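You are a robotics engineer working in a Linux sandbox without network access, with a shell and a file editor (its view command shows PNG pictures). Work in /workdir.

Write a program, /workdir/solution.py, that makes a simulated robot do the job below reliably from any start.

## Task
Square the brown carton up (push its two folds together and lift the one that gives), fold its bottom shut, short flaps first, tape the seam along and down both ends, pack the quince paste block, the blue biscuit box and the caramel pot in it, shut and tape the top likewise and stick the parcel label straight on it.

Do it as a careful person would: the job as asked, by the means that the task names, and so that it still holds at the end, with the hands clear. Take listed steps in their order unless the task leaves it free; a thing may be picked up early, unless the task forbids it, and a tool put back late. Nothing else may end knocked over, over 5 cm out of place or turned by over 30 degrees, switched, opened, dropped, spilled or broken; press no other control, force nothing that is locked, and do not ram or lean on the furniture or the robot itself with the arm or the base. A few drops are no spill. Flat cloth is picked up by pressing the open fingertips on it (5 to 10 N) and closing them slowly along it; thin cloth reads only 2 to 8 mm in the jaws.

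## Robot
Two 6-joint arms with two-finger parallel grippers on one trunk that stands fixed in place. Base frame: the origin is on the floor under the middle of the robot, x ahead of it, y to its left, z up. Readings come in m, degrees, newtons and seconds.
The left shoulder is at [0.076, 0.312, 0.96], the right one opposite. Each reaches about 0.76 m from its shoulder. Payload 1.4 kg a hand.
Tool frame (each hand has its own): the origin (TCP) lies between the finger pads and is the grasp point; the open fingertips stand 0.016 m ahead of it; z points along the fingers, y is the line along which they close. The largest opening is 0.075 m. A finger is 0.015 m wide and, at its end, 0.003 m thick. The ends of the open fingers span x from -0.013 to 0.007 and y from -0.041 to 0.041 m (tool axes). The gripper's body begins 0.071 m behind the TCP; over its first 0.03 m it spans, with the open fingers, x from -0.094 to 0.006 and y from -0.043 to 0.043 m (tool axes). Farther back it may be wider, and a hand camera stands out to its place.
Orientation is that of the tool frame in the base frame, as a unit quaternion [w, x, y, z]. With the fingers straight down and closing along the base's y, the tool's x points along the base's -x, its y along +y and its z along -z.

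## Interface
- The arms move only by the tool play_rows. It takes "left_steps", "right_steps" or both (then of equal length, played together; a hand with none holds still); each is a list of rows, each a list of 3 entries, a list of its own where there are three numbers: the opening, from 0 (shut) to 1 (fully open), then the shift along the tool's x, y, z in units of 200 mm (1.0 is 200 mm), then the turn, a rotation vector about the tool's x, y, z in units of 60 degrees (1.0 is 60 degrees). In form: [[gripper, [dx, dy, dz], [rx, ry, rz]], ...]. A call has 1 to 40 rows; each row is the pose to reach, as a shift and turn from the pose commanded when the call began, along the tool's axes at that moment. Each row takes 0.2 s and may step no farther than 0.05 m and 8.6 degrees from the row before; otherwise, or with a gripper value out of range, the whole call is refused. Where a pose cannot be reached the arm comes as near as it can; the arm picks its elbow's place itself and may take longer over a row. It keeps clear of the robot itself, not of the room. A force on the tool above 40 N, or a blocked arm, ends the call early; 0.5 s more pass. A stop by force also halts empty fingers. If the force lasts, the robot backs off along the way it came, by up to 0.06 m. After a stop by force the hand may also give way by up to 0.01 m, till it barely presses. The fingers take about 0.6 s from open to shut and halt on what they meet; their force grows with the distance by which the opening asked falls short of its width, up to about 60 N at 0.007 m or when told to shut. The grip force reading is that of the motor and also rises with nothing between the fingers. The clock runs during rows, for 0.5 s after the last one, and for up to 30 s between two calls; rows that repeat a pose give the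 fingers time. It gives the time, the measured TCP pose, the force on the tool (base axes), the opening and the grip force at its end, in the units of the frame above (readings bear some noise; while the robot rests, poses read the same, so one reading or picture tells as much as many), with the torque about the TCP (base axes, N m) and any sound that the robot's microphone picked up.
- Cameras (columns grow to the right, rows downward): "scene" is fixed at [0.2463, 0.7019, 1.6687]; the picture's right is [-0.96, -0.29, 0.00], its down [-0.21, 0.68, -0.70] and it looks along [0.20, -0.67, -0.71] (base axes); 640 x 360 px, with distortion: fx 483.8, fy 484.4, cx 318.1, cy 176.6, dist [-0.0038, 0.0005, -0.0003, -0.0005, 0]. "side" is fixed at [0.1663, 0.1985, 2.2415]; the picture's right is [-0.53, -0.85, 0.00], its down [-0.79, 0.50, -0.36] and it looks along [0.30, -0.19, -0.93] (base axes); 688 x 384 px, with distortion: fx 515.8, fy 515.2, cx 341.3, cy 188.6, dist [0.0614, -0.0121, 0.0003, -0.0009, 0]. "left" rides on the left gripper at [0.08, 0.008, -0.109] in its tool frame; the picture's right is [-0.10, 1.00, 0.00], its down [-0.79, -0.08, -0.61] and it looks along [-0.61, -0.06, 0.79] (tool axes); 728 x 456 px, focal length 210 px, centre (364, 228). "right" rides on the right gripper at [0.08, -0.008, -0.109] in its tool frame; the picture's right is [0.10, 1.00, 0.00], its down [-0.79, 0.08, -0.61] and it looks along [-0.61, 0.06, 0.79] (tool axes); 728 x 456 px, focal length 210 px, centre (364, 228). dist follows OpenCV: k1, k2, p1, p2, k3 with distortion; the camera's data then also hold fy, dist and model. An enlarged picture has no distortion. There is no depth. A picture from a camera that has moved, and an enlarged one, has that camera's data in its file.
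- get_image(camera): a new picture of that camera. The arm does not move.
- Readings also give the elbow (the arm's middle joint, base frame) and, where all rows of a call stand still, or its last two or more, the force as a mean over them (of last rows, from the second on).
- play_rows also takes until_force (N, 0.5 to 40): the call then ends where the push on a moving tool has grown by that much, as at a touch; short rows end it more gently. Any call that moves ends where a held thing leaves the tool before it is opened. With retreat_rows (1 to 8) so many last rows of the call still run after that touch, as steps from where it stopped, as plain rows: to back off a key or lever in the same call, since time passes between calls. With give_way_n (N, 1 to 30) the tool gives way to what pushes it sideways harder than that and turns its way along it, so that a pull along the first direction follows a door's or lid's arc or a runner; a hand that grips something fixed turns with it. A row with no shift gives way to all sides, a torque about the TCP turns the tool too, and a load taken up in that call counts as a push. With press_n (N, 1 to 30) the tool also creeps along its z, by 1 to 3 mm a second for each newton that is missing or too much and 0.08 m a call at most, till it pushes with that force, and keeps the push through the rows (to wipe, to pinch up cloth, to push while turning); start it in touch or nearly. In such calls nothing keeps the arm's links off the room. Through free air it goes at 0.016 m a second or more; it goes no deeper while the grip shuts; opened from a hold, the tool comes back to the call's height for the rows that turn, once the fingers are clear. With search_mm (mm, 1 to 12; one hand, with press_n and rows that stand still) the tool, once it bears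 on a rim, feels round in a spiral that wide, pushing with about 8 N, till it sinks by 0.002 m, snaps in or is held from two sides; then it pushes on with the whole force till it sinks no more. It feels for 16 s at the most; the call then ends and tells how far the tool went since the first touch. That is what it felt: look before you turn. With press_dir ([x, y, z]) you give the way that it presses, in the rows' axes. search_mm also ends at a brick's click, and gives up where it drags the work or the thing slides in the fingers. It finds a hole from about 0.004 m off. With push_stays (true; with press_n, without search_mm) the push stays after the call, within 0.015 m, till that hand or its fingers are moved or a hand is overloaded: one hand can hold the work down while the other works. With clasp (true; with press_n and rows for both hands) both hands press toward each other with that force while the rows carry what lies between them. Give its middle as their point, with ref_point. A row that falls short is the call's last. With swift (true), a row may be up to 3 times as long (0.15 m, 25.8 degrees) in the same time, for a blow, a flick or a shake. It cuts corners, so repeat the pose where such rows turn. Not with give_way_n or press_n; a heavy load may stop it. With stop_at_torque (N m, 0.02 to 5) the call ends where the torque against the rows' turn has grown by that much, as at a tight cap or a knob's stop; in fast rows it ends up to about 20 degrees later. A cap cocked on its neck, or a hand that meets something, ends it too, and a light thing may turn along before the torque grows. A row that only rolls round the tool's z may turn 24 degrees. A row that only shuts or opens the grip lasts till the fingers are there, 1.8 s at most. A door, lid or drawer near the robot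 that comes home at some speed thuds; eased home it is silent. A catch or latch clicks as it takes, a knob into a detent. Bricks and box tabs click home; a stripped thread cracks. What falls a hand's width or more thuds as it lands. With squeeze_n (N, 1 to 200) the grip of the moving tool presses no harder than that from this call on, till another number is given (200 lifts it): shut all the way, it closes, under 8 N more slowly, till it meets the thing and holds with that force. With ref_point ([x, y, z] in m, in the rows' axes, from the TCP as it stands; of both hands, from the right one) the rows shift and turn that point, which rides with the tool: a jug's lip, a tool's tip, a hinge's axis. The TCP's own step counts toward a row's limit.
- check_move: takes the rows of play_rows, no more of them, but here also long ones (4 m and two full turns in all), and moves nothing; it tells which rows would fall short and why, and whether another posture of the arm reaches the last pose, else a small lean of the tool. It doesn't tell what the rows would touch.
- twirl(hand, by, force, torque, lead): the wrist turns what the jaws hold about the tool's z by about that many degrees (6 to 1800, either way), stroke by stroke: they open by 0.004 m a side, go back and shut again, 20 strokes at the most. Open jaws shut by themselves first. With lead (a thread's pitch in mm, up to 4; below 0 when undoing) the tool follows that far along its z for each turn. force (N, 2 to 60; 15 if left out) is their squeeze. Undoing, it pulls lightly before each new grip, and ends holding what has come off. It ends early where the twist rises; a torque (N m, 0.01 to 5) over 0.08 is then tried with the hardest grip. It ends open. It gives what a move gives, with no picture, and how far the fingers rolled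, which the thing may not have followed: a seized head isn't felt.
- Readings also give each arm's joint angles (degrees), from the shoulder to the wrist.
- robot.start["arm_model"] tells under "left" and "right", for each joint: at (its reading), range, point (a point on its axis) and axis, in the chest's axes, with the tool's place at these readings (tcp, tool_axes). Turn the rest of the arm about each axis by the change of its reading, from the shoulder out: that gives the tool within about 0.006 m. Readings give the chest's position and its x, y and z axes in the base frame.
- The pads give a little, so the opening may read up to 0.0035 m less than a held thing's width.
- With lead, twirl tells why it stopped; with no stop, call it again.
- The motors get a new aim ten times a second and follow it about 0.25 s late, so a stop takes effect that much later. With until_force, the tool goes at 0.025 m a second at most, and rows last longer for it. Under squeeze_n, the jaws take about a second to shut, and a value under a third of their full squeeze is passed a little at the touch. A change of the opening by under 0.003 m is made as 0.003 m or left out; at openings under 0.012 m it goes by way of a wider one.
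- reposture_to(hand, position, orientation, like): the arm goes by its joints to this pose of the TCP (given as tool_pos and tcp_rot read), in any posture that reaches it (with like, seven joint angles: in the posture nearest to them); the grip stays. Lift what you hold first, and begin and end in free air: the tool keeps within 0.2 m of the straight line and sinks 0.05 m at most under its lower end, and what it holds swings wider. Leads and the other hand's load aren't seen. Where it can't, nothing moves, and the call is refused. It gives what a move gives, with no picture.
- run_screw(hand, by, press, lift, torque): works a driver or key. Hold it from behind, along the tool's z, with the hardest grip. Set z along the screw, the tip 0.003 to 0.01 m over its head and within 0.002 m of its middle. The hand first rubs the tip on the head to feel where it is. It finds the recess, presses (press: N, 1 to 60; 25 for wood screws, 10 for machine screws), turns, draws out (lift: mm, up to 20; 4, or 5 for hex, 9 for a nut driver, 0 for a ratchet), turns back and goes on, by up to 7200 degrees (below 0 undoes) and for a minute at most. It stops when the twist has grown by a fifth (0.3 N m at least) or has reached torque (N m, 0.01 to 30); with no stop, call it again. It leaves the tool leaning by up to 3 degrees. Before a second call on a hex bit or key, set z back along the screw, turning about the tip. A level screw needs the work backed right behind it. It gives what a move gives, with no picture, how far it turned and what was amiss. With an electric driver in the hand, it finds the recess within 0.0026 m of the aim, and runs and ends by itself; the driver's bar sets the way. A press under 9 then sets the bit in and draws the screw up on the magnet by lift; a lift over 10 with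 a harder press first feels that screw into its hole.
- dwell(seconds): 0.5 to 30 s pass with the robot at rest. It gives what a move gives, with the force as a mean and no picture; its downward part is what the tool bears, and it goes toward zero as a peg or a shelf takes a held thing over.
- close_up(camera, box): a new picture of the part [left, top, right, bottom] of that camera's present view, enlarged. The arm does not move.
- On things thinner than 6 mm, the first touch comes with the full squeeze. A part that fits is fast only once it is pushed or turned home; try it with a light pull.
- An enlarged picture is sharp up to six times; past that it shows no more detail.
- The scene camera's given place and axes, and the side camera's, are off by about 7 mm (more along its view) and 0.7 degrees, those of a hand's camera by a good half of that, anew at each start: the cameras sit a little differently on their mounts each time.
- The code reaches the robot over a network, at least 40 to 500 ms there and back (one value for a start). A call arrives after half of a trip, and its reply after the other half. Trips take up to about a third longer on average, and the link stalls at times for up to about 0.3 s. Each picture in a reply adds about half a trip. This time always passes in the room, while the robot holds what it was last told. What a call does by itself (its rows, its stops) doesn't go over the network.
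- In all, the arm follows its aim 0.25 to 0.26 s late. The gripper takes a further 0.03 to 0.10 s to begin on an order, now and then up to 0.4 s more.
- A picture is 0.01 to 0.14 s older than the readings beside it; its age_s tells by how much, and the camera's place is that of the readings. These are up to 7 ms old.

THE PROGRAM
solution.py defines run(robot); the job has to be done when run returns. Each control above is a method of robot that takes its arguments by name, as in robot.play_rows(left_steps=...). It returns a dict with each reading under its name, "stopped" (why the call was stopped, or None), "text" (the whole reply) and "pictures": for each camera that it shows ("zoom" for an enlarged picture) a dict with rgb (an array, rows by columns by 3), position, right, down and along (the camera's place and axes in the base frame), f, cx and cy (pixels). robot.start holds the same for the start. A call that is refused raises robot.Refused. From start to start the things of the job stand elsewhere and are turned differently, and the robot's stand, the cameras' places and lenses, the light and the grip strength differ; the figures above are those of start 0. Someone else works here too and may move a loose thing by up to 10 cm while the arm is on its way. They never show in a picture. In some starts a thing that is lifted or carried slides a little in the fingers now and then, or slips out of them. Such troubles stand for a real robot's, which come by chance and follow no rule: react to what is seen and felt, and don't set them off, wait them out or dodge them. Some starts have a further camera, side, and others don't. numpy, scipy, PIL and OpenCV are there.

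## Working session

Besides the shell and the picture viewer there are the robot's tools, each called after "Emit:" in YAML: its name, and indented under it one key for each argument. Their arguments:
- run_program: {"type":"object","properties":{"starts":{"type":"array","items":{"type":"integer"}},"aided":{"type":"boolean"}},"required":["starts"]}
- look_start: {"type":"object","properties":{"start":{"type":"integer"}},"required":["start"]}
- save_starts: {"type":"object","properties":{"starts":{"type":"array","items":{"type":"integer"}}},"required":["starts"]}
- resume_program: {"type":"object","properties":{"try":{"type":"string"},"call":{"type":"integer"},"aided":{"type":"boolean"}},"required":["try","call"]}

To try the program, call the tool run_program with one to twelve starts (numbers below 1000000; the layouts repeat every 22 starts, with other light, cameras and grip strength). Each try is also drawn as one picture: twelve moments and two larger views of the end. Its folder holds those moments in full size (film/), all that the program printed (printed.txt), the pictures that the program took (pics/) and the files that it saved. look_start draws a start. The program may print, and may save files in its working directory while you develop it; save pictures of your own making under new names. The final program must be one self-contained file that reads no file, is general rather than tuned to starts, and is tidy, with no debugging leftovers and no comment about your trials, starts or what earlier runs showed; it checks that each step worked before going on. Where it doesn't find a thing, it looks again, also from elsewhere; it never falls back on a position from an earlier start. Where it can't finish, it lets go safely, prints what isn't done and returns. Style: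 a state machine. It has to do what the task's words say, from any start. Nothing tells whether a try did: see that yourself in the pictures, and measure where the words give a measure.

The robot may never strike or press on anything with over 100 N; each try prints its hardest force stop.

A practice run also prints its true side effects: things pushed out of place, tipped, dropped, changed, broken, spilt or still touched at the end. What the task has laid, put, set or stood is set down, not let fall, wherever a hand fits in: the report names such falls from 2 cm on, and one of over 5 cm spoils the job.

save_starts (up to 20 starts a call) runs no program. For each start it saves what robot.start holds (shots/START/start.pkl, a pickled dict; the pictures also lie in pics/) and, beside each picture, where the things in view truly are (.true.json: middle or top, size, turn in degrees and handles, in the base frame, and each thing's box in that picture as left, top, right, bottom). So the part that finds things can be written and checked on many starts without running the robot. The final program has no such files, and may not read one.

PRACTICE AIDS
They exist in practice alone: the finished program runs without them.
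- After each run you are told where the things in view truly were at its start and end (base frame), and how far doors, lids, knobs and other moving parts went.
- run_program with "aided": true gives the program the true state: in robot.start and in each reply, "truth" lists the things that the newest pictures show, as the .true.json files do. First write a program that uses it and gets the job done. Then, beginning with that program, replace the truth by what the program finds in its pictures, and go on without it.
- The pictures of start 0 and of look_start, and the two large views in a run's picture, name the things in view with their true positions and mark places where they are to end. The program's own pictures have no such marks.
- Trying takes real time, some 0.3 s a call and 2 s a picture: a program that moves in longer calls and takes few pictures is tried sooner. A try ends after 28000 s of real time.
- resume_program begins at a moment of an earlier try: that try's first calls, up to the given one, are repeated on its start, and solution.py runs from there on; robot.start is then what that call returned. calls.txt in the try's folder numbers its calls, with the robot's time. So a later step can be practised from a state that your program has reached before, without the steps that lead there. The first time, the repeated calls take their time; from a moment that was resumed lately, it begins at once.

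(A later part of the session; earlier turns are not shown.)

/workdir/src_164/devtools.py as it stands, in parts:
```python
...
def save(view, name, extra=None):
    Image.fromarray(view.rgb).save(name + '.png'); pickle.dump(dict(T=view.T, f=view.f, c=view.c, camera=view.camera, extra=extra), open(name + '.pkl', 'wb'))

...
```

View /tmp/m.png

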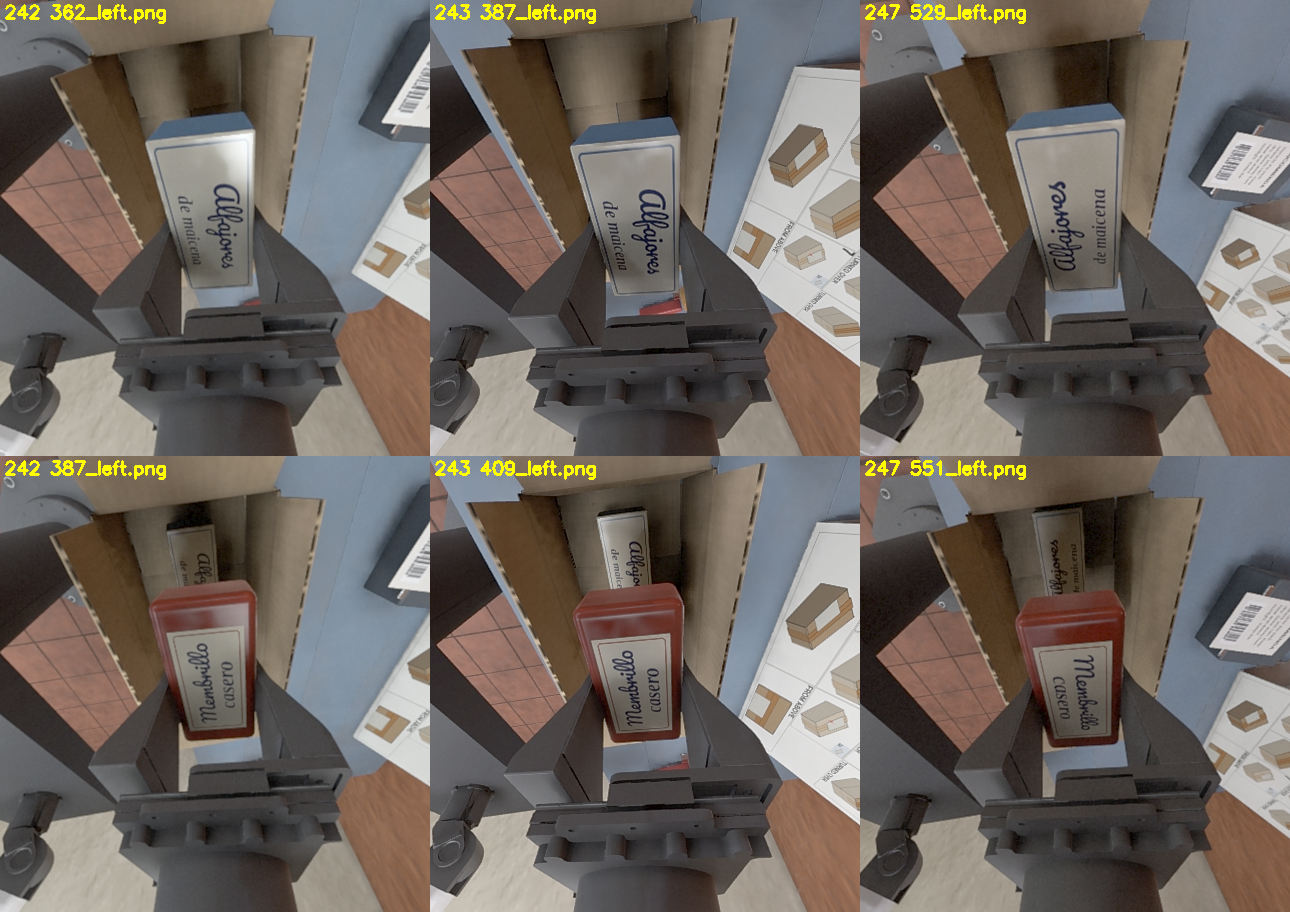

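```bash
cd /workdir; python3 - <<'E'
import glob,os,json,numpy as np,cv2
from PIL import Image
cols=[]
for s,n in ((242,361),(243,386),(247,528)):
    d=f'/workdir/runs/164_start{s}/'
    num=lambda p:int(os.path.basename(p).split('_')[0])
    ps=[p for p in sorted(glob.glob(d+'pics/*_left.png'),key=num) if num(p)<n]
    ps=[p for p in ps if (lambda j:j['position'][1]<0.2 and j['position'][0]>0.38 and j['position'][2]>0.93)(json.load(open(p[:-4]+'.json')))]
    p=ps[-1]
    a=cv2.resize(np.array(Image.open(p).convert('RGB')),(480,300),interpolation=cv2.INTER_AREA)
    b=cv2.resize(np.array(Image.open(sorted(glob.glob(d+'film/*.png'))[-1]).convert('RGB')),(480,270),interpolation=cv2.INTER_AREA)
    im=np.clip((np.vstack([a,b])/255.)**0.7*255,0,255).astype('u1'); cv2.putText(im,f'{s} '+os.path.basename(p),(4,18),0,0.6,(255,255,0),2); cols.append(im)
Image.fromarray(np.hstack(cols)).save('/tmp/m.png')
E
```

```text
(no output)
```

View /tmp/m.png

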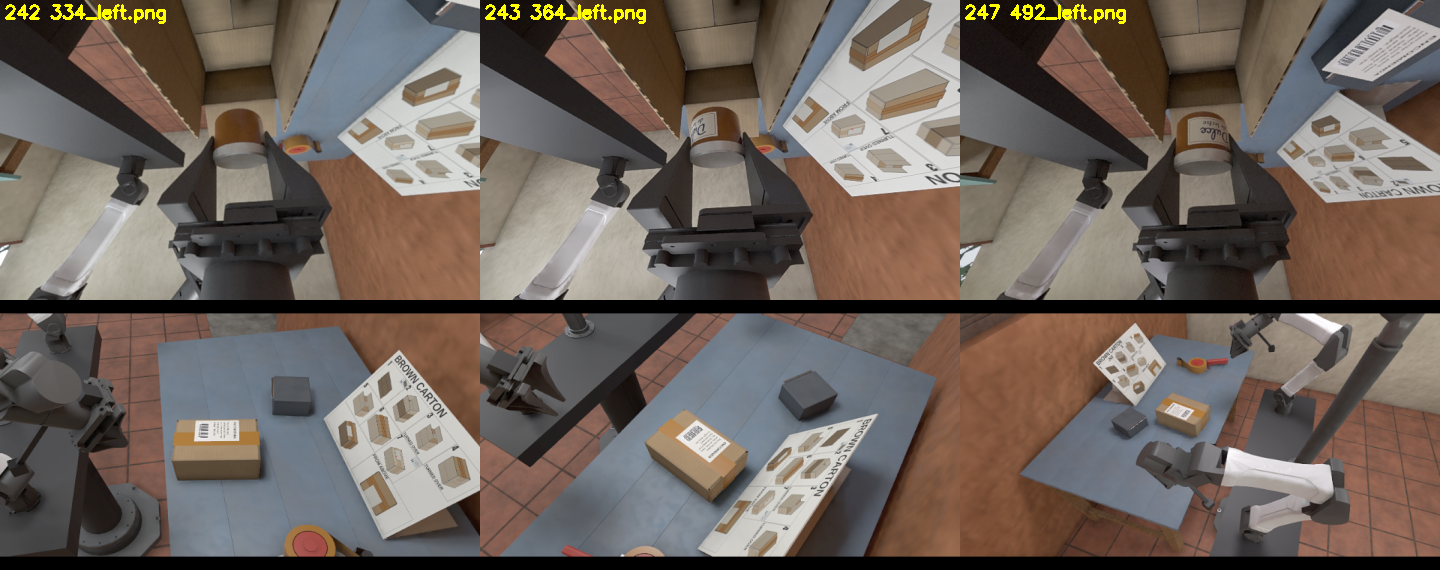

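Emit:
run_program:
  starts: [251,252,253,254,255,256,257,258,259,260]

```text
start 251: the program ran to its end; ended at 1155 s after 678 calls; force stops 0; side effects: none; picture: runs/165_start251/film.png
truly, at the start (base frame, m): brown carton middle [0.526, -0.291, 0.742], turned -65.0 degrees; quince paste block middle [0.567, -0.072, 0.758], turned 159.0 degrees; brown carton inside top [0.485, -0.31, 0.813], turned -65.0 degrees; blue biscuit box middle [0.532, 0.201, 0.761], turned -177.0 degrees; caramel pot middle [0.506, 0.053, 0.764], turned 170.0 degrees; parcel label middle [0.722, 0.013, 0.815], turned -65.0 degrees; brown carton left bottom flap middle [0.436, -0.294, 0.748], turned to 0.0 degrees (shut 90.0, open 0.0); brown carton front bottom flap middle [0.448, -0.328, 0.742], turned to 0.0 degrees (shut 90.0, open 0.0); brown carton left wall middle [0.511, -0.259, 0.748], turned to 2.0 degrees (shut 90.0, open 0.0); brown carton left top flap middle [0.585, -0.224, 0.748], turned to 0.0 degrees (shut 90.0, open 0.0); brown carton front top flap middle [0.604, -0.254, 0.742], turned to 0.0 degrees (shut 90.0, open 0.0); brown carton back bottom flap middle [0.507, -0.454, 0.751], turned to 0.0 degrees (shut 90.0, open 0.0); brown carton back wall middle [0.585, -0.418, 0.751], turned to 178.0 degrees (shut 90.0, open 0.0); brown carton right bottom flap middle [0.526, -0.484, 0.744], turned to -0.0 degrees (shut 90.0, open 0.0); brown carton right wall middle [0.6, -0.45, 0.744], turned to 2.0 degrees (shut 90.0, open 0.0); brown carton back top flap middle [0.663, -0.381, 0.751], turned to 0.0 degrees (shut 90.0, open 0.0)
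truly, at the end (base frame, m): brown carton middle [0.517, -0.147, 0.792], turned -16.0 degrees; quince paste block middle [0.518, -0.225, 0.806], turned -15.0 degrees; brown carton inside top [0.498, -0.216, 0.748], turned -16.0 degrees; blue biscuit box middle [0.522, -0.225, 0.767], turned -15.0 degrees; caramel pot middle [0.431, -0.2, 0.771], turned -160.0 degrees; parcel label middle [0.507, -0.189, 0.845], turned -106.0 degrees; brown carton left top flap middle [0.429, -0.197, 0.839], turned to 89.9 degrees (shut 90.0, open 0.0); brown carton back top flap middle [0.488, -0.251, 0.843], turned to 90.2 degrees (shut 90.0, open 0.0); brown carton left wall middle [0.395, -0.187, 0.792], turned to 89.9 degrees (shut 90.0, open 0.0); brown carton back wall middle [0.478, -0.285, 0.792], turned to 90.1 degrees (shut 90.0, open 0.0); brown carton front top flap middle [0.508, -0.181, 0.843], turned to 90.2 degrees (shut 90.0, open 0.0); brown carton right top flap middle [0.566, -0.235, 0.839], turned to 89.9 degrees (shut 90.0, open 0.0); brown carton left bottom flap middle [0.429, -0.197, 0.745], turned to 89.7 degrees (shut 90.0, open 0.0); brown carton back bottom flap middle [0.488, -0.251, 0.742], turned to 90.0 degrees (shut 90.0, open 0.0); brown carton right wall middle [0.601, -0.245, 0.792], turned to 89.9 degrees (shut 90.0, open 0.0); brown carton front bottom flap middle [0.508, -0.181, 0.742], turned to 90.0 degrees (shut 90.0, open 0.0)
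truly, parts that move: brown carton left bottom flap turns from 90 (shut) to 0 (open) degrees: 0 at the start, 0 to 117.8 on the way, 89.7 at the end; brown carton front bottom flap turns from 90 (shut) to 0 (open) degrees: 0 at the start, -1.4 to 90.4 on the way, 90 at the end; brown carton left wall turns from 90 (shut) to 0 (open) degrees: 2 at the start, 2 to 135 on the way, 89.9 at the end; brown carton left top flap turns from 90 (shut) to 0 (open) degrees: 0 at the start, -69 to 117.3 on the way, 89.9 at the end; brown carton front top flap turns from 90 (shut) to 0 (open) degrees: 0 at the start, -22.4 to 90.4 on the way, 90.2 at the end; brown carton back bottom flap turns from 90 (shut) to 0 (open) degrees: 0 at the start, -11.4 to 90.4 on the way, 90 at the end; brown carton back wall turns from 90 (shut) to 0 (open) degrees: 178 at the start, 45 to 178 on the way, 90.1 at the end; brown carton right bottom flap turns from 90 (shut) to 0 (open) degrees: -0 at the start, -0 to 117.1 on the way, 89.7 at the end
pack: stopped in row 7 (left hand): the held thing left the tool; the commanded pose is now the measured one
The job is done.

start 252: the program ran to its end; ended at 929 s after 533 calls; force stops 0; side effects: none; picture: runs/165_start252/film.png
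truly, at the start (base frame, m): brown carton middle [0.455, -0.154, 0.742], turned -81.0 degrees; quince paste block middle [0.459, 0.045, 0.758], turned -88.0 degrees; brown carton inside top [0.411, -0.161, 0.813], turned -81.0 degrees; blue biscuit box middle [0.495, 0.232, 0.761], turned -64.0 degrees; caramel pot middle [0.326, 0.126, 0.764], turned -66.0 degrees; parcel label middle [0.642, 0.044, 0.815], turned -95.0 degrees; brown carton left bottom flap middle [0.368, -0.133, 0.748], turned to 0.0 degrees (shut 90.0, open 0.0); brown carton front bottom flap middle [0.37, -0.168, 0.742], turned to 0.0 degrees (shut 90.0, open 0.0); brown carton back bottom flap middle [0.393, -0.306, 0.751], turned to 0.0 degrees (shut 90.0, open 0.0); brown carton left wall middle [0.45, -0.119, 0.748], turned to 2.0 degrees (shut 90.0, open 0.0); brown carton right bottom flap middle [0.403, -0.34, 0.744], turned to -0.0 degrees (shut 90.0, open 0.0); brown carton back wall middle [0.478, -0.292, 0.751], turned to 178.0 degrees (shut 90.0, open 0.0); brown carton left top flap middle [0.531, -0.106, 0.748], turned to 0.0 degrees (shut 90.0, open 0.0); brown carton right wall middle [0.484, -0.327, 0.744], turned to 2.0 degrees (shut 90.0, open 0.0); brown carton front top flap middle [0.541, -0.14, 0.742], turned to 0.0 degrees (shut 90.0, open 0.0); brown carton back top flap middle [0.563, -0.278, 0.751], turned to 0.0 degrees (shut 90.0, open 0.0)
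truly, at the end (base frame, m): brown carton middle [0.51, -0.101, 0.792], turned -9.0 degrees; quince paste block middle [0.521, -0.176, 0.806], turned 171.0 degrees; brown carton inside top [0.499, -0.172, 0.748], turned -9.0 degrees; blue biscuit box middle [0.531, -0.178, 0.768], turned 171.0 degrees; caramel pot middle [0.437, -0.167, 0.771], turned -45.0 degrees; parcel label middle [0.504, -0.142, 0.845], turned -98.0 degrees; brown carton left top flap middle [0.429, -0.161, 0.839], turned to 89.9 degrees (shut 90.0, open 0.0); brown carton back top flap middle [0.495, -0.208, 0.843], turned to 90.2 degrees (shut 90.0, open 0.0); brown carton left wall middle [0.394, -0.156, 0.792], turned to 89.2 degrees (shut 90.0, open 0.0); brown carton back wall middle [0.49, -0.244, 0.792], turned to 90.8 degrees (shut 90.0, open 0.0); brown carton front top flap middle [0.504, -0.137, 0.843], turned to 90.2 degrees (shut 90.0, open 0.0); brown carton right top flap middle [0.57, -0.184, 0.839], turned to 89.9 degrees (shut 90.0, open 0.0); brown carton left bottom flap middle [0.429, -0.161, 0.745], turned to 89.7 degrees (shut 90.0, open 0.0); brown carton back bottom flap middle [0.495, -0.208, 0.742], turned to 90.0 degrees (shut 90.0, open 0.0); red tape gun middle [0.502, -0.505, 0.769], turned -6.0 degrees; brown carton right wall middle [0.605, -0.189, 0.792], turned to 89.2 degrees (shut 90.0, open 0.0)
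truly, parts that move: brown carton left bottom flap turns from 90 (shut) to 0 (open) degrees: 0 at the start, 0 to 117.7 on the way, 89.7 at the end; brown carton front bottom flap turns from 90 (shut) to 0 (open) degrees: 0 at the start, -0.6 to 90.4 on the way, 90 at the end; brown carton back bottom flap turns from 90 (shut) to 0 (open) degrees: 0 at the start, -12.8 to 90.4 on the way, 90 at the end; brown carton left wall turns from 90 (shut) to 0 (open) degrees: 2 at the start, 2 to 135 on the way, 89.2 at the end; brown carton right bottom flap turns from 90 (shut) to 0 (open) degrees: -0 at the start, -0 to 117.7 on the way, 89.7 at the end; brown carton back wall turns from 90 (shut) to 0 (open) degrees: 178 at the start, 45 to 178 on the way, 90.8 at the end; brown carton left top flap turns from 90 (shut) to 0 (open) degrees: 0 at the start, -75.3 to 117.9 on the way, 89.9 at the end; brown carton right wall turns from 90 (shut) to 0 (open) degrees: 2 at the start, 2 to 135 on the way, 89.2 at the end
The job is done.

start 253: the program ran to its end; ended at 1226 s after 721 calls; force stops 0; side effects: none; picture: runs/165_start253/film.png
truly, at the start (base frame, m): brown carton middle [0.486, -0.162, 0.742], turned -90.0 degrees; quince paste block middle [0.439, 0.041, 0.758], turned -58.0 degrees; brown carton inside top [0.441, -0.161, 0.813], turned -90.0 degrees; blue biscuit box middle [0.517, 0.211, 0.761], turned 54.0 degrees; caramel pot middle [0.538, 0.083, 0.764], turned 161.0 degrees; parcel label middle [0.696, 0.039, 0.815], turned -100.0 degrees; brown carton front bottom flap middle [0.399, -0.161, 0.742], turned to 0.0 degrees (shut 90.0, open 0.0); brown carton left bottom flap middle [0.404, -0.126, 0.748],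 turned to 0.0 degrees (shut 90.0, open 0.0); brown carton back bottom flap middle [0.399, -0.301, 0.751], turned to 0.0 degrees (shut 90.0, open 0.0); brown carton right bottom flap middle [0.402, -0.336, 0.744], turned to -0.0 degrees (shut 90.0, open 0.0); brown carton left wall middle [0.486, -0.127, 0.748], turned to 2.0 degrees (shut 90.0, open 0.0); brown carton back wall middle [0.485, -0.302, 0.751], turned to 178.0 degrees (shut 90.0, open 0.0); brown carton right wall middle [0.485, -0.337, 0.744], turned to 2.0 degrees (shut 90.0, open 0.0); brown carton left top flap middle [0.568, -0.127, 0.748], turned to 0.0 degrees (shut 90.0, open 0.0); brown carton front top flap middle [0.572, -0.162, 0.742], turned to 0.0 degrees (shut 90.0, open 0.0); brown carton back top flap middle [0.571, -0.302, 0.751], turned to 0.0 degrees (shut 90.0, open 0.0)
truly, at the end (base frame, m): brown carton middle [0.487, -0.106, 0.792], turned -9.0 degrees; quince paste block middle [0.497, -0.179, 0.806], turned 171.0 degrees; brown carton inside top [0.475, -0.177, 0.748], turned -9.0 degrees; blue biscuit box middle [0.502, -0.18, 0.768], turned 171.0 degrees; caramel pot middle [0.41, -0.17, 0.771], turned 163.0 degrees; parcel label middle [0.482, -0.151, 0.845], turned -100.0 degrees; brown carton back top flap middle [0.47, -0.213, 0.843], turned to 90.2 degrees (shut 90.0, open 0.0); brown carton left top flap middle [0.405, -0.165, 0.839], turned to 89.9 degrees (shut 90.0, open 0.0); brown carton back wall middle [0.464, -0.248, 0.792], turned to 90.4 degrees (shut 90.0, open 0.0); brown carton left wall middle [0.37, -0.16, 0.792], turned to 89.6 degrees (shut 90.0, open 0.0); brown carton front top flap middle [0.481, -0.141, 0.843], turned to 90.2 degrees (shut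 90.0, open 0.0); brown carton right top flap middle [0.546, -0.189, 0.839], turned to 89.9 degrees (shut 90.0, open 0.0); brown carton left bottom flap middle [0.405, -0.165, 0.745], turned to 89.7 degrees (shut 90.0, open 0.0); brown carton back bottom flap middle [0.47, -0.213, 0.742], turned to 90.0 degrees (shut 90.0, open 0.0); brown carton right wall middle [0.581, -0.195, 0.792], turned to 89.6 degrees (shut 90.0, open 0.0); brown carton front bottom flap middle [0.481, -0.141, 0.742], turned to 90.0 degrees (shut 90.0, open 0.0)
truly, parts that move: brown carton front bottom flap turns from 90 (shut) to 0 (open) degrees: 0 at the start, -1.2 to 90.4 on the way, 90 at the end; brown carton left bottom flap turns from 90 (shut) to 0 (open) degrees: 0 at the start, 0 to 117.9 on the way, 89.7 at the end; brown carton back bottom flap turns from 90 (shut) to 0 (open) degrees: 0 at the start, -11.9 to 90.4 on the way, 90 at the end; brown carton right bottom flap turns from 90 (shut) to 0 (open) degrees: -0 at the start, -0 to 117.4 on the way, 89.7 at the end; brown carton left wall turns from 90 (shut) to 0 (open) degrees: 2 at the start, 2 to 135 on the way, 89.6 at the end; brown carton back wall turns from 90 (shut) to 0 (open) degrees: 178 at the start, 45 to 178 on the way, 90.4 at the end; brown carton right wall turns from 90 (shut) to 0 (open) degrees: 2 at the start, 2 to 135 on the way, 89.6 at the end; brown carton left top flap turns from 90 (shut) to 0 (open) degrees: 0 at the start, -71.2 to 117.6 on the way, 89.9 at the end
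tape: stopped in row 9 (right hand): the held thing left the tool; the commanded pose is now the measured one
pack: stopped in row 4 (left hand): the held thing left the tool; the commanded pose is now the measured one
pack: stopped in row 11 (left hand): the held thing left the tool; the commanded pose is now the measured one
bring: the biscuit box has moved
pack: stopped in row 6 (left hand): the held thing left the tool; the commanded pose is now the measured one
The job is done.

start 254: the program ran to its end; ended at 908 s after 527 calls; force stops 0; side effects: none; picture: runs/165_start254/film.png
truly, at the start (base frame, m): brown carton middle [0.411, -0.28, 0.742], turned -92.0 degrees; quince paste block middle [0.375, -0.099, 0.758], turned 145.0 degrees; brown carton inside top [0.367, -0.279, 0.813], turned -92.0 degrees; blue biscuit box middle [0.512, -0.082, 0.761], turned -44.0 degrees; caramel pot middle [0.483, 0.109, 0.764], turned -102.0 degrees; parcel label middle [0.651, -0.144, 0.815], turned -88.0 degrees; brown carton back bottom flap middle [0.32, -0.417, 0.751], turned to 0.0 degrees (shut 90.0, open 0.0); brown carton front bottom flap middle [0.325, -0.277, 0.742], turned to 0.0 degrees (shut 90.0, open 0.0); brown carton back wall middle [0.406, -0.42, 0.751], turned to 178.0 degrees (shut 90.0, open 0.0); brown carton left bottom flap middle [0.33, -0.242, 0.748], turned to 0.0 degrees (shut 90.0, open 0.0); brown carton left wall middle [0.413, -0.245, 0.748], turned to 2.0 degrees (shut 90.0, open 0.0); brown carton back top flap middle [0.492, -0.423, 0.751], turned to 0.0 degrees (shut 90.0, open 0.0); brown carton front top flap middle [0.498, -0.284, 0.742], turned to 0.0 degrees (shut 90.0, open 0.0); brown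 carton left top flap middle [0.495, -0.248, 0.748], turned to 0.0 degrees (shut 90.0, open 0.0); red tape gun middle [0.491, -0.664, 0.769], turned -11.0 degrees; label feeder middle [0.677, -0.144, 0.777], turned -88.0 degrees
truly, at the end (base frame, m): brown carton middle [0.503, -0.189, 0.792], turned -20.0 degrees; quince paste block middle [0.494, -0.265, 0.806], turned -19.0 degrees; brown carton inside top [0.479, -0.257, 0.748], turned -20.0 degrees; blue biscuit box middle [0.519, -0.272, 0.768], turned 161.0 degrees; caramel pot middle [0.415, -0.239, 0.771], turned -167.0 degrees; parcel label middle [0.49, -0.231, 0.845], turned -109.0 degrees; brown carton left top flap middle [0.412, -0.233, 0.839], turned to 89.9 degrees (shut 90.0, open 0.0); brown carton back top flap middle [0.467, -0.291, 0.843], turned to 90.2 degrees (shut 90.0, open 0.0); brown carton front top flap middle [0.491, -0.223, 0.843], turned to 90.2 degrees (shut 90.0, open 0.0); brown carton left wall middle [0.379, -0.221, 0.792], turned to 89.6 degrees (shut 90.0, open 0.0); brown carton back wall middle [0.455, -0.325, 0.792], turned to 90.4 degrees (shut 90.0, open 0.0); brown carton right top flap middle [0.546, -0.281, 0.839], turned to 89.9 degrees (shut 90.0, open 0.0); brown carton left bottom flap middle [0.412, -0.233, 0.745], turned to 89.7 degrees (shut 90.0, open 0.0); brown carton back bottom flap middle [0.467, -0.291, 0.742], turned to 90.0 degrees (shut 90.0, open 0.0); brown carton right wall middle [0.58, -0.293, 0.792], turned to 89.6 degrees (shut 90.0, open 0.0); brown carton front bottom flap middle [0.491, -0.223, 0.742], turned to 90.0 degrees (shut 90.0, open 0.0)
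truly, parts that move: brown carton back bottom flap turns from 90 (shut) to 0 (open) degrees: 0 at the start, -12 to 90.4 on the way, 90 at the end; brown carton front bottom flap turns from 90 (shut) to 0 (open) degrees: 0 at the start, -0.8 to 90.4 on the way, 90 at the end; brown carton back wall turns from 90 (shut) to 0 (open) degrees: 178 at the start, 45 to 178 on the way, 90.4 at the end; brown carton left bottom flap turns from 90 (shut) to 0 (open) degrees: 0 at the start, 0 to 117.3 on the way, 89.7 at the end; brown carton left wall turns from 90 (shut) to 0 (open) degrees: 2 at the start, 2 to 135 on the way, 89.6 at the end; brown carton back top flap turns from 90 (shut) to 0 (open) degrees: 0 at the start, -16.3 to 90.4 on the way, 90.2 at the end; brown carton front top flap turns from 90 (shut) to 0 (open) degrees: 0 at the start, -19.8 to 90.4 on the way, 90.2 at the end; brown carton left top flap turns from 90 (shut) to 0 (open) degrees: 0 at the start, -78.7 to 117.8 on the way, 89.9 at the end
The job is done.

start 255: the program ran to its end; ended at 1101 s after 561 calls; force stops 0; side effects: none; picture: runs/165_start255/film.png
truly, at the start (base frame, m): brown carton middle [0.475, -0.08, 0.742], turned -90.0 degrees; quince paste block middle [0.361, 0.182, 0.758], turned -178.0 degrees; brown carton inside top [0.43, -0.08, 0.813], turned -90.0 degrees; blue biscuit box middle [0.61, 0.275, 0.761], turned -114.0 degrees; caramel pot middle [0.45, 0.358, 0.764], turned 125.0 degrees; parcel label middle [0.665, 0.11, 0.815], turned -90.0 degrees; brown carton left bottom flap middle [0.393, -0.045, 0.748], turned to 0.0 degrees (shut 90.0, open 0.0); brown carton front bottom flap middle [0.389, -0.08, 0.742], turned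 to 0.0 degrees (shut 90.0, open 0.0); brown carton back bottom flap middle [0.389, -0.22, 0.751], turned to 0.0 degrees (shut 90.0, open 0.0); brown carton left wall middle [0.475, -0.045, 0.748], turned to 2.0 degrees (shut 90.0, open 0.0); brown carton back wall middle [0.475, -0.22, 0.751], turned to 178.0 degrees (shut 90.0, open 0.0); brown carton left top flap middle [0.557, -0.045, 0.748], turned to 0.0 degrees (shut 90.0, open 0.0); brown carton front top flap middle [0.561, -0.08, 0.742], turned to 0.0 degrees (shut 90.0, open 0.0); brown carton back top flap middle [0.561, -0.22, 0.751], turned to 0.0 degrees (shut 90.0, open 0.0); label feeder middle [0.691, 0.11, 0.777], turned -90.0 degrees
truly, at the end (base frame, m): brown carton middle [0.497, -0.107, 0.792], turned -9.0 degrees; quince paste block middle [0.509, -0.181, 0.806], turned -8.0 degrees; brown carton inside top [0.486, -0.178, 0.748], turned -9.0 degrees; blue biscuit box middle [0.514, -0.181, 0.768], turned 171.0 degrees; caramel pot middle [0.421, -0.171, 0.771], turned 11.0 degrees; parcel label middle [0.491, -0.149, 0.845], turned -98.0 degrees; brown carton left top flap middle [0.415, -0.167, 0.839], turned to 89.9 degrees (shut 90.0, open 0.0); brown carton back top flap middle [0.48, -0.214, 0.843], turned to 90.2 degrees (shut 90.0, open 0.0); brown carton back wall middle [0.475, -0.249, 0.792], turned to 90.2 degrees (shut 90.0, open 0.0); brown carton left wall middle [0.38, -0.162, 0.792], turned to 89.8 degrees (shut 90.0, open 0.0); brown carton front top flap middle [0.491, -0.143, 0.843], turned to 90.3 degrees (shut 90.0, open 0.0); brown carton right top flap middle [0.556, -0.189, 0.839], turned to 89.9 degrees (shut 90.0, open 0.0); brown carton left bottom flap middle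 [0.415, -0.167, 0.745], turned to 89.7 degrees (shut 90.0, open 0.0); brown carton back bottom flap middle [0.48, -0.214, 0.742], turned to 90.0 degrees (shut 90.0, open 0.0); red tape gun middle [0.517, -0.475, 0.769], turned 9.0 degrees; brown carton right wall middle [0.591, -0.195, 0.792], turned to 89.8 degrees (shut 90.0, open 0.0)
truly, parts that move: brown carton left bottom flap turns from 90 (shut) to 0 (open) degrees: 0 at the start, 0 to 117.9 on the way, 89.7 at the end; brown carton front bottom flap turns from 90 (shut) to 0 (open) degrees: 0 at the start, -1.4 to 90.4 on the way, 90 at the end; brown carton back bottom flap turns from 90 (shut) to 0 (open) degrees: 0 at the start, -12.2 to 90.4 on the way, 90 at the end; brown carton left wall turns from 90 (shut) to 0 (open) degrees: 2 at the start, 2 to 135 on the way, 89.8 at the end; brown carton back wall turns from 90 (shut) to 0 (open) degrees: 178 at the start, 45 to 178 on the way, 90.2 at the end; brown carton left top flap turns from 90 (shut) to 0 (open) degrees: 0 at the start, -77.8 to 117.5 on the way, 89.9 at the end; brown carton front top flap turns from 90 (shut) to 0 (open) degrees: 0 at the start, -20.2 to 90.4 on the way, 90.3 at the end; brown carton back top flap turns from 90 (shut) to 0 (open) degrees: 0 at the start, -16.5 to 90.4 on the way, 90.2 at the end
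clear: the biscuit box can't be taken where it is
The job is done.

start 256: the program ran to its end; ended at 1045 s after 565 calls; force stops 0; side effects: none; picture: runs/165_start256/film.png
truly, at the start (base frame, m): brown carton middle [0.475, -0.18, 0.742], turned -90.0 degrees; quince paste block middle [0.586, 0.156, 0.758], turned 172.0 degrees; brown carton inside top [0.43, -0.18, 0.813], turned -90.0 degrees; blue biscuit box middle [0.396, 0.177, 0.761], turned 178.0 degrees; caramel pot middle [0.63, -0.091, 0.764], turned -176.0 degrees; parcel label middle [0.665, 0.01, 0.815], turned -90.0 degrees; brown carton left bottom flap middle [0.393, -0.145, 0.748], turned to 0.0 degrees (shut 90.0, open 0.0); brown carton front bottom flap middle [0.389, -0.18, 0.742], turned to 0.0 degrees (shut 90.0, open 0.0); brown carton left wall middle [0.475, -0.145, 0.748], turned to 2.0 degrees (shut 90.0, open 0.0); brown carton back bottom flap middle [0.389, -0.32, 0.751], turned to 0.0 degrees (shut 90.0, open 0.0); brown carton right bottom flap middle [0.392, -0.355, 0.744], turned to -0.0 degrees (shut 90.0, open 0.0); brown carton back wall middle [0.475, -0.32, 0.751], turned to 178.0 degrees (shut 90.0, open 0.0); brown carton left top flap middle [0.557, -0.145, 0.748], turned to 0.0 degrees (shut 90.0, open 0.0); brown carton right wall middle [0.475, -0.355, 0.744], turned to 2.0 degrees (shut 90.0, open 0.0); brown carton front top flap middle [0.561, -0.18, 0.742], turned to 0.0 degrees (shut 90.0, open 0.0); brown carton back top flap middle [0.561, -0.32, 0.751], turned to 0.0 degrees (shut 90.0, open 0.0)
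truly, at the end (base frame, m): brown carton middle [0.517, -0.119, 0.792], turned -11.0 degrees; parcel label middle [0.509, -0.159, 0.846], turned -101.0 degrees; brown carton left top flap middle [0.433, -0.175, 0.839], turned to 89.9 degrees (shut 90.0, open 0.0); brown carton back top flap middle [0.496, -0.225, 0.843], turned to 90.2 degrees (shut 90.0, open 0.0); brown carton left wall middle [0.398, -0.169, 0.792], turned to 89.8 degrees (shut 90.0, open 0.0); brown carton back wall middle [0.489, -0.26, 0.792], turned to 90.2 degrees (shut 90.0, open 0.0); brown carton front top flap middle [0.51, -0.154, 0.843], turned to 90.2 degrees (shut 90.0, open 0.0); brown carton right top flap middle [0.573, -0.203, 0.839], turned to 89.9 degrees (shut 90.0, open 0.0); brown carton right wall middle [0.607, -0.21, 0.792], turned to 89.8 degrees (shut 90.0, open 0.0)
truly, parts that move: brown carton left bottom flap turns from 90 (shut) to 0 (open) degrees: 0 at the start, -0.1 to 117.4 on the way, 89.8 at the end; brown carton front bottom flap turns from 90 (shut) to 0 (open) degrees: 0 at the start, 0 to 90.4 on the way, 90 at the end; brown carton left wall turns from 90 (shut) to 0 (open) degrees: 2 at the start, 2 to 135 on the way, 89.8 at the end; brown carton back bottom flap turns from 90 (shut) to 0 (open) degrees: 0 at the start, -12.1 to 90.4 on the way, 90 at the end; brown carton right bottom flap turns from 90 (shut) to 0 (open) degrees: -0 at the start, -0 to 117.1 on the way, 89.7 at the end; brown carton back wall turns from 90 (shut) to 0 (open) degrees: 178 at the start, 45 to 178 on the way, 90.2 at the end; brown carton left top flap turns from 90 (shut) to 0 (open) degrees: 0 at the start, -79.4 to 117.3 on the way, 89.9 at the end; brown carton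 right wall turns from 90 (shut) to 0 (open) degrees: 2 at the start, 2 to 135 on the way, 89.8 at the end
The job is done.

start 257: the program ran to its end; ended at 1088 s after 540 calls; force stops 0; side effects: none; picture: runs/165_start257/film.png
truly, at the start (base frame, m): brown carton middle [0.504, -0.199, 0.742], turned -91.0 degrees; quince paste block middle [0.656, 0.097, 0.758], turned -137.0 degrees; brown carton inside top [0.459, -0.198, 0.813], turned -91.0 degrees; blue biscuit box middle [0.498, 0.011, 0.761], turned -131.0 degrees; caramel pot middle [0.545, 0.233, 0.764], turned -57.0 degrees; parcel label middle [0.708, -0.081, 0.815], turned -90.0 degrees; brown carton front bottom flap middle [0.417, -0.197, 0.742], turned to 0.0 degrees (shut 90.0, open 0.0); brown carton left bottom flap middle [0.422, -0.162, 0.748], turned to 0.0 degrees (shut 90.0, open 0.0); brown carton back bottom flap middle [0.414, -0.337, 0.751], turned to 0.0 degrees (shut 90.0, open 0.0); brown carton right bottom flap middle [0.417, -0.372, 0.744], turned to -0.0 degrees (shut 90.0, open 0.0); brown carton left wall middle [0.504, -0.164, 0.748], turned to 2.0 degrees (shut 90.0, open 0.0); brown carton back wall middle [0.501, -0.339, 0.751], turned to 178.0 degrees (shut 90.0, open 0.0); brown carton right wall middle [0.5, -0.374, 0.744], turned to 2.0 degrees (shut 90.0, open 0.0); brown carton left top flap middle [0.587, -0.166, 0.748], turned to 0.0 degrees (shut 90.0, open 0.0); brown carton front top flap middle [0.59, -0.201, 0.742], turned to 0.0 degrees (shut 90.0, open 0.0); brown carton back top flap middle [0.587, -0.341, 0.751], turned to 0.0 degrees (shut 90.0, open 0.0)
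truly, at the end (base frame, m): brown carton middle [0.505, -0.107, 0.792], turned -9.0 degrees; quince paste block middle [0.508, -0.183, 0.806], turned -10.0 degrees; brown carton inside top [0.494, -0.178, 0.748], turned -9.0 degrees; blue biscuit box middle [0.521, -0.183, 0.768], turned 171.0 degrees; caramel pot middle [0.427, -0.171, 0.771], turned -157.0 degrees; parcel label middle [0.499, -0.157, 0.845], turned -100.0 degrees; brown carton left top flap middle [0.423, -0.167, 0.839], turned to 89.9 degrees (shut 90.0, open 0.0); brown carton back top flap middle [0.488, -0.214, 0.843], turned to 90.2 degrees (shut 90.0, open 0.0); brown carton left wall middle [0.388, -0.161, 0.792], turned to 89.8 degrees (shut 90.0, open 0.0); brown carton back wall middle [0.482, -0.249, 0.792], turned to 90.2 degrees (shut 90.0, open 0.0); brown carton front top flap middle [0.499, -0.143, 0.843], turned to 90.2 degrees (shut 90.0, open 0.0); brown carton right top flap middle [0.564, -0.19, 0.839], turned to 89.9 degrees (shut 90.0, open 0.0); brown carton left bottom flap middle [0.423, -0.167, 0.745], turned to 89.7 degrees (shut 90.0, open 0.0); brown carton back bottom flap middle [0.488, -0.214, 0.742], turned to 90.0 degrees (shut 90.0, open 0.0); brown carton right wall middle [0.599, -0.196, 0.792], turned to 89.8 degrees (shut 90.0, open 0.0); brown carton front bottom flap middle [0.499, -0.143, 0.742], turned to 90.0 degrees (shut 90.0, open 0.0)
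truly, parts that move: brown carton front bottom flap turns from 90 (shut) to 0 (open) degrees: 0 at the start, -2 to 90.4 on the way, 90 at the end; brown carton left bottom flap turns from 90 (shut) to 0 (open) degrees: 0 at the start, 0 to 117.2 on the way, 89.7 at the end; brown carton back bottom flap turns from 90 (shut) to 0 (open) degrees: 0 at the start, -12.8 to 90.4 on the way, 90 at the end; brown carton right bottom flap turns from 90 (shut) to 0 (open) degrees: -0 at the start, -0 to 117.8 on the way, 89.7 at the end; brown carton left wall turns from 90 (shut) to 0 (open) degrees: 2 at the start, 2 to 135 on the way, 89.8 at the end; brown carton back wall turns from 90 (shut) to 0 (open) degrees: 178 at the start, 45 to 178 on the way, 90.2 at the end; brown carton right wall turns from 90 (shut) to 0 (open) degrees: 2 at the start, 2 to 135 on the way, 89.8 at the end; brown carton left top flap turns from 90 (shut) to 0 (open) degrees: 0 at the start, -77.8 to 117.6 on the way, 89.9 at the end
The job is done.

start 258: the program ran to its end; ended at 1084 s after 559 calls; force stops 0; side effects: none; picture: runs/165_start258/film.png
truly, at the start (base frame, m): brown carton middle [0.548, -0.193, 0.742], turned -99.0 degrees; quince paste block middle [0.43, 0.005, 0.758], turned -6.0 degrees; brown carton inside top [0.504, -0.186, 0.813], turned -99.0 degrees; blue biscuit box middle [0.61, 0.052, 0.761], turned -167.0 degrees; caramel pot middle [0.384, 0.144, 0.764], turned 163.0 degrees; parcel label middle [0.715, 0.01, 0.815], turned -90.0 degrees; brown carton front bottom flap middle [0.463, -0.18, 0.742], turned to 0.0 degrees (shut 90.0, open 0.0); brown carton left bottom flap middle [0.472, -0.146, 0.748], turned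 to 0.0 degrees (shut 90.0, open 0.0); brown carton back bottom flap middle [0.442, -0.318, 0.751], turned to 0.0 degrees (shut 90.0, open 0.0); brown carton right bottom flap middle [0.441, -0.353, 0.744], turned to -0.0 degrees (shut 90.0, open 0.0); brown carton left wall middle [0.553, -0.158, 0.748], turned to 2.0 degrees (shut 90.0, open 0.0); brown carton back wall middle [0.527, -0.331, 0.751], turned to 178.0 degrees (shut 90.0, open 0.0); brown carton left top flap middle [0.635, -0.17, 0.748], turned to 0.0 degrees (shut 90.0, open 0.0); brown carton front top flap middle [0.633, -0.205, 0.742], turned to 0.0 degrees (shut 90.0, open 0.0); brown carton back top flap middle [0.613, -0.344, 0.751], turned to 0.0 degrees (shut 90.0, open 0.0)
truly, at the end (base frame, m): brown carton middle [0.507, -0.1, 0.792], turned -8.0 degrees; quince paste block middle [0.545, -0.177, 0.807], turned 172.0 degrees; brown carton inside top [0.497, -0.171, 0.748], turned -8.0 degrees; blue biscuit box middle [0.526, -0.175, 0.768], turned -8.0 degrees; caramel pot middle [0.439, -0.167, 0.771], turned -175.0 degrees; parcel label middle [0.504, -0.142, 0.845], turned -98.0 degrees; brown carton left top flap middle [0.427, -0.161, 0.839], turned to 89.9 degrees (shut 90.0, open 0.0); brown carton back top flap middle [0.492, -0.207, 0.843], turned to 90.2 degrees (shut 90.0, open 0.0); brown carton left wall middle [0.391, -0.156, 0.792], turned to 89.7 degrees (shut 90.0, open 0.0); brown carton back wall middle [0.488, -0.242, 0.792], turned to 90.3 degrees (shut 90.0, open 0.0); brown carton front top flap middle [0.502, -0.135, 0.843], turned to 90.2 degrees (shut 90.0, open 0.0); brown carton right top flap middle [0.568, -0.181, 0.839], turned to 89.9 degrees (shut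 90.0, open 0.0); brown carton left bottom flap middle [0.427, -0.161, 0.745], turned to 89.7 degrees (shut 90.0, open 0.0); brown carton back bottom flap middle [0.492, -0.207, 0.742], turned to 90.0 degrees (shut 90.0, open 0.0); brown carton right wall middle [0.603, -0.186, 0.792], turned to 89.7 degrees (shut 90.0, open 0.0); brown carton front bottom flap middle [0.502, -0.135, 0.742], turned to 90.0 degrees (shut 90.0, open 0.0)
truly, parts that move: brown carton front bottom flap turns from 90 (shut) to 0 (open) degrees: 0 at the start, -1.5 to 90.4 on the way, 90 at the end; brown carton left bottom flap turns from 90 (shut) to 0 (open) degrees: 0 at the start, 0 to 117.5 on the way, 89.7 at the end; brown carton back bottom flap turns from 90 (shut) to 0 (open) degrees: 0 at the start, -12 to 90.4 on the way, 90 at the end; brown carton right bottom flap turns from 90 (shut) to 0 (open) degrees: -0 at the start, -0 to 117.6 on the way, 89.7 at the end; brown carton left wall turns from 90 (shut) to 0 (open) degrees: 2 at the start, 2 to 135 on the way, 89.7 at the end; brown carton back wall turns from 90 (shut) to 0 (open) degrees: 178 at the start, 45 to 178 on the way, 90.3 at the end; brown carton left top flap turns from 90 (shut) to 0 (open) degrees: 0 at the start, -72.3 to 118.1 on the way, 89.9 at the end; brown carton front top flap turns from 90 (shut) to 0 (open) degrees: 0 at the start, -22.5 to 90.4 on the way, 90.2 at the end
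The job is done.

start 259: the program ran to its end; ended at 961 s after 551 calls; force stops 0; side effects: none; picture: runs/165_start259/film.png
truly, at the start (base frame, m): brown carton middle [0.452, -0.148, 0.742], turned -76.0 degrees; quince paste block middle [0.464, 0.109, 0.758], turned -156.0 degrees; brown carton inside top [0.409, -0.16, 0.813], turned -76.0 degrees; blue biscuit box middle [0.675, 0.213, 0.761], turned -93.0 degrees; caramel pot middle [0.479, 0.22, 0.764], turned 71.0 degrees; parcel label middle [0.67, 0.068, 0.815], turned -93.0 degrees; brown carton left bottom flap middle [0.364, -0.135, 0.748], turned to 0.0 degrees (shut 90.0, open 0.0); brown carton front bottom flap middle [0.369, -0.17, 0.742], turned to 0.0 degrees (shut 90.0, open 0.0); brown carton left wall middle [0.444, -0.114, 0.748], turned to 2.0 degrees (shut 90.0, open 0.0); brown carton back bottom flap middle [0.403, -0.305, 0.751], turned to 0.0 degrees (shut 90.0, open 0.0); brown carton back wall middle [0.487, -0.284, 0.751], turned to 178.0 degrees (shut 90.0, open 0.0); brown carton left top flap middle [0.523, -0.094, 0.748], turned to 0.0 degrees (shut 90.0, open 0.0); brown carton front top flap middle [0.536, -0.127, 0.742], turned to 0.0 degrees (shut 90.0, open 0.0); brown carton right wall middle [0.496, -0.318, 0.744], turned to 2.0 degrees (shut 90.0, open 0.0); brown carton back top flap middle [0.571, -0.263, 0.751], turned to 0.0 degrees (shut 90.0, open 0.0); label feeder middle [0.696, 0.067, 0.777], turned -93.0 degrees
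truly, at the end (base frame, m): brown carton middle [0.502, -0.103, 0.792], turned -10.0 degrees; quince paste block middle [0.513, -0.179, 0.806], turned -9.0 degrees; brown carton inside top [0.49, -0.174, 0.748], turned -10.0 degrees; blue biscuit box middle [0.521, -0.179, 0.768], turned -9.0 degrees; caramel pot middle [0.433, -0.166, 0.771], turned 75.0 degrees; parcel label middle [0.495, -0.146, 0.846], turned -99.0 degrees; brown carton left top flap middle [0.42, -0.162, 0.839], turned to 89.9 degrees (shut 90.0, open 0.0); brown carton back top flap middle [0.485, -0.21, 0.843], turned to 90.2 degrees (shut 90.0, open 0.0); brown carton back wall middle [0.479, -0.245, 0.792], turned to 90.2 degrees (shut 90.0, open 0.0); brown carton left wall middle [0.385, -0.157, 0.792], turned to 89.8 degrees (shut 90.0, open 0.0); brown carton front top flap middle [0.496, -0.139, 0.843], turned to 90.2 degrees (shut 90.0, open 0.0); brown carton right top flap middle [0.561, -0.186, 0.839], turned to 89.9 degrees (shut 90.0, open 0.0); brown carton left bottom flap middle [0.42, -0.162, 0.745], turned to 89.7 degrees (shut 90.0, open 0.0); brown carton back bottom flap middle [0.485, -0.21, 0.742], turned to 90.0 degrees (shut 90.0, open 0.0); brown carton right wall middle [0.596, -0.192, 0.792], turned to 89.8 degrees (shut 90.0, open 0.0); brown carton front bottom flap middle [0.496, -0.139, 0.742], turned to 90.0 degrees (shut 90.0, open 0.0)
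truly, parts that move: brown carton left bottom flap turns from 90 (shut) to 0 (open) degrees: 0 at the start, 0 to 117.5 on the way, 89.7 at the end; brown carton front bottom flap turns from 90 (shut) to 0 (open) degrees: 0 at the start, -1.5 to 90.4 on the way, 90 at the end; brown carton left wall turns from 90 (shut) to 0 (open) degrees: 2 at the start, 2 to 135 on the way, 89.8 at the end; brown carton back bottom flap turns from 90 (shut) to 0 (open) degrees: 0 at the start, -11.9 to 90.4 on the way, 90 at the end; brown carton back wall turns from 90 (shut) to 0 (open) degrees: 178 at the start, 45 to 178 on the way, 90.2 at the end; brown carton left top flap turns from 90 (shut) to 0 (open) degrees: 0 at the start, -77.4 to 117.7 on the way, 89.9 at the end; brown carton front top flap turns from 90 (shut) to 0 (open) degrees: 0 at the start, -19.3 to 90.4 on the way, 90.2 at the end; brown carton right wall turns from 90 (shut) to 0 (open) degrees: 2 at the start, 2 to 135 on the way, 89.8 at the end
The job is done.

start 260: the program ran to its end; ended at 962 s after 550 calls; force stops 0; side effects: none; picture: runs/165_start260/film.png
truly, at the start (base frame, m): brown carton middle [0.5, -0.276, 0.742], turned -76.0 degrees; quince paste block middle [0.38, -0.03, 0.758], turned 18.0 degrees; brown carton inside top [0.457, -0.287, 0.813], turned -76.0 degrees; blue biscuit box middle [0.501, -0.059, 0.761], turned -91.0 degrees; caramel pot middle [0.558, 0.065, 0.764], turned -84.0 degrees; parcel label middle [0.665, -0.085, 0.815], turned -72.0 degrees; brown carton left bottom flap middle [0.411, -0.263, 0.748], turned to 0.0 degrees (shut 90.0, open 0.0); brown carton front bottom flap middle [0.416, -0.298, 0.742], turned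 to 0.0 degrees (shut 90.0, open 0.0); brown carton left wall middle [0.491, -0.242, 0.748], turned to 2.0 degrees (shut 90.0, open 0.0); brown carton back bottom flap middle [0.451, -0.433, 0.751], turned to 0.0 degrees (shut 90.0, open 0.0); brown carton left top flap middle [0.571, -0.222, 0.748], turned to 0.0 degrees (shut 90.0, open 0.0); brown carton back wall middle [0.534, -0.412, 0.751], turned to 178.0 degrees (shut 90.0, open 0.0); brown carton front top flap middle [0.583, -0.255, 0.742], turned to 0.0 degrees (shut 90.0, open 0.0); brown carton back top flap middle [0.618, -0.39, 0.751], turned to 0.0 degrees (shut 90.0, open 0.0)
truly, at the end (base frame, m): brown carton middle [0.5, -0.137, 0.792], turned -13.0 degrees; quince paste block middle [0.5, -0.213, 0.806], turned 167.0 degrees; brown carton inside top [0.483, -0.207, 0.748], turned -13.0 degrees; blue biscuit box middle [0.515, -0.214, 0.768], turned 167.0 degrees; caramel pot middle [0.418, -0.196, 0.771], turned -122.0 degrees; parcel label middle [0.491, -0.182, 0.845], turned -103.0 degrees; brown carton left top flap middle [0.414, -0.19, 0.839], turned to 89.9 degrees (shut 90.0, open 0.0); brown carton back top flap middle [0.475, -0.242, 0.843], turned to 90.2 degrees (shut 90.0, open 0.0); brown carton back wall middle [0.467, -0.277, 0.792], turned to 90.3 degrees (shut 90.0, open 0.0); brown carton left wall middle [0.379, -0.182, 0.792], turned to 89.7 degrees (shut 90.0, open 0.0); brown carton front top flap middle [0.491, -0.172, 0.843], turned to 90.2 degrees (shut 90.0, open 0.0); brown carton right top flap middle [0.553, -0.223, 0.839], turned to 89.9 degrees (shut 90.0, open 0.0); brown carton left bottom flap middle [0.414, -0.19, 0.745], turned to 89.7 degrees (shut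 90.0, open 0.0); brown carton back bottom flap middle [0.475, -0.242, 0.742], turned to 90.0 degrees (shut 90.0, open 0.0); brown carton right wall middle [0.587, -0.231, 0.792], turned to 89.7 degrees (shut 90.0, open 0.0); brown carton front bottom flap middle [0.491, -0.172, 0.742], turned to 90.0 degrees (shut 90.0, open 0.0)
truly, parts that move: brown carton left bottom flap turns from 90 (shut) to 0 (open) degrees: 0 at the start, 0 to 117.2 on the way, 89.7 at the end; brown carton front bottom flap turns from 90 (shut) to 0 (open) degrees: 0 at the start, -1.6 to 90.4 on the way, 90 at the end; brown carton left wall turns from 90 (shut) to 0 (open) degrees: 2 at the start, 2 to 135 on the way, 89.7 at the end; brown carton back bottom flap turns from 90 (shut) to 0 (open) degrees: 0 at the start, -12.7 to 90.4 on the way, 90 at the end; brown carton left top flap turns from 90 (shut) to 0 (open) degrees: 0 at the start, -73.8 to 117.9 on the way, 89.9 at the end; brown carton back wall turns from 90 (shut) to 0 (open) degrees: 178 at the start, 45 to 178 on the way, 90.3 at the end; brown carton front top flap turns from 90 (shut) to 0 (open) degrees: 0 at the start, -19.1 to 90.4 on the way, 90.2 at the end; brown carton back top flap turns from 90 (shut) to 0 (open) degrees: 0 at the start, -15 to 90.4 on the way, 90.2 at the end
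The job is done.
```

```bash
cd /workdir; cmp solution.py solution_164.py && echo same; wc -l solution.py; cd src; cat ends.py; python3 ends.py 165; ls -la /tmp/m.png; ls ../runs | grep '^165'
```

```text
same
2683 solution.py
import sys,glob,os,numpy as np,cv2
from PIL import Image
run=sys.argv[1]; cam=sys.argv[2] if len(sys.argv)>2 else 'zoom'; ims=[]
for d in sorted(glob.glob(f'/workdir/runs/{run}_start*'),key=lambda d:int(d.split('start')[1])):
    p=sorted(glob.glob(d+f'/pics/*_{cam}.png'),key=lambda p:int(os.path.basename(p).split('_')[0]))[-1]
    im=np.array(Image.open(p).convert('RGB')); h,w=im.shape[:2]
    im=cv2.resize(im[int(h*.1):int(h*.9),int(w/2-h*.45):int(w/2+h*.45)],(360,320),interpolation=cv2.INTER_AREA) if cam=='zoom' else cv2.resize(im[:300,120:600],(400,250),interpolation=cv2.INTER_AREA)
    im=np.clip((im/255.)**0.8*255,0,255).astype('u1'); cv2.putText(im,d.split('start')[1],(4,18),0,0.6,(255,255,0),2); ims.append(im)
while len(ims)%4: ims.append(ims[0]*0)
Image.fromarray(np.vstack([np.hstack(ims[i:i+4]) for i in range(0,len(ims),4)])).save('/tmp/m.png')
-rw-r--r-- 1 agent agent 1435616 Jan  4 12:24 /tmp/m.png
165_start251
165_start252
165_start253
165_start254
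165_start255
165_start256
165_start257
165_start258
165_start259
165_start260
```

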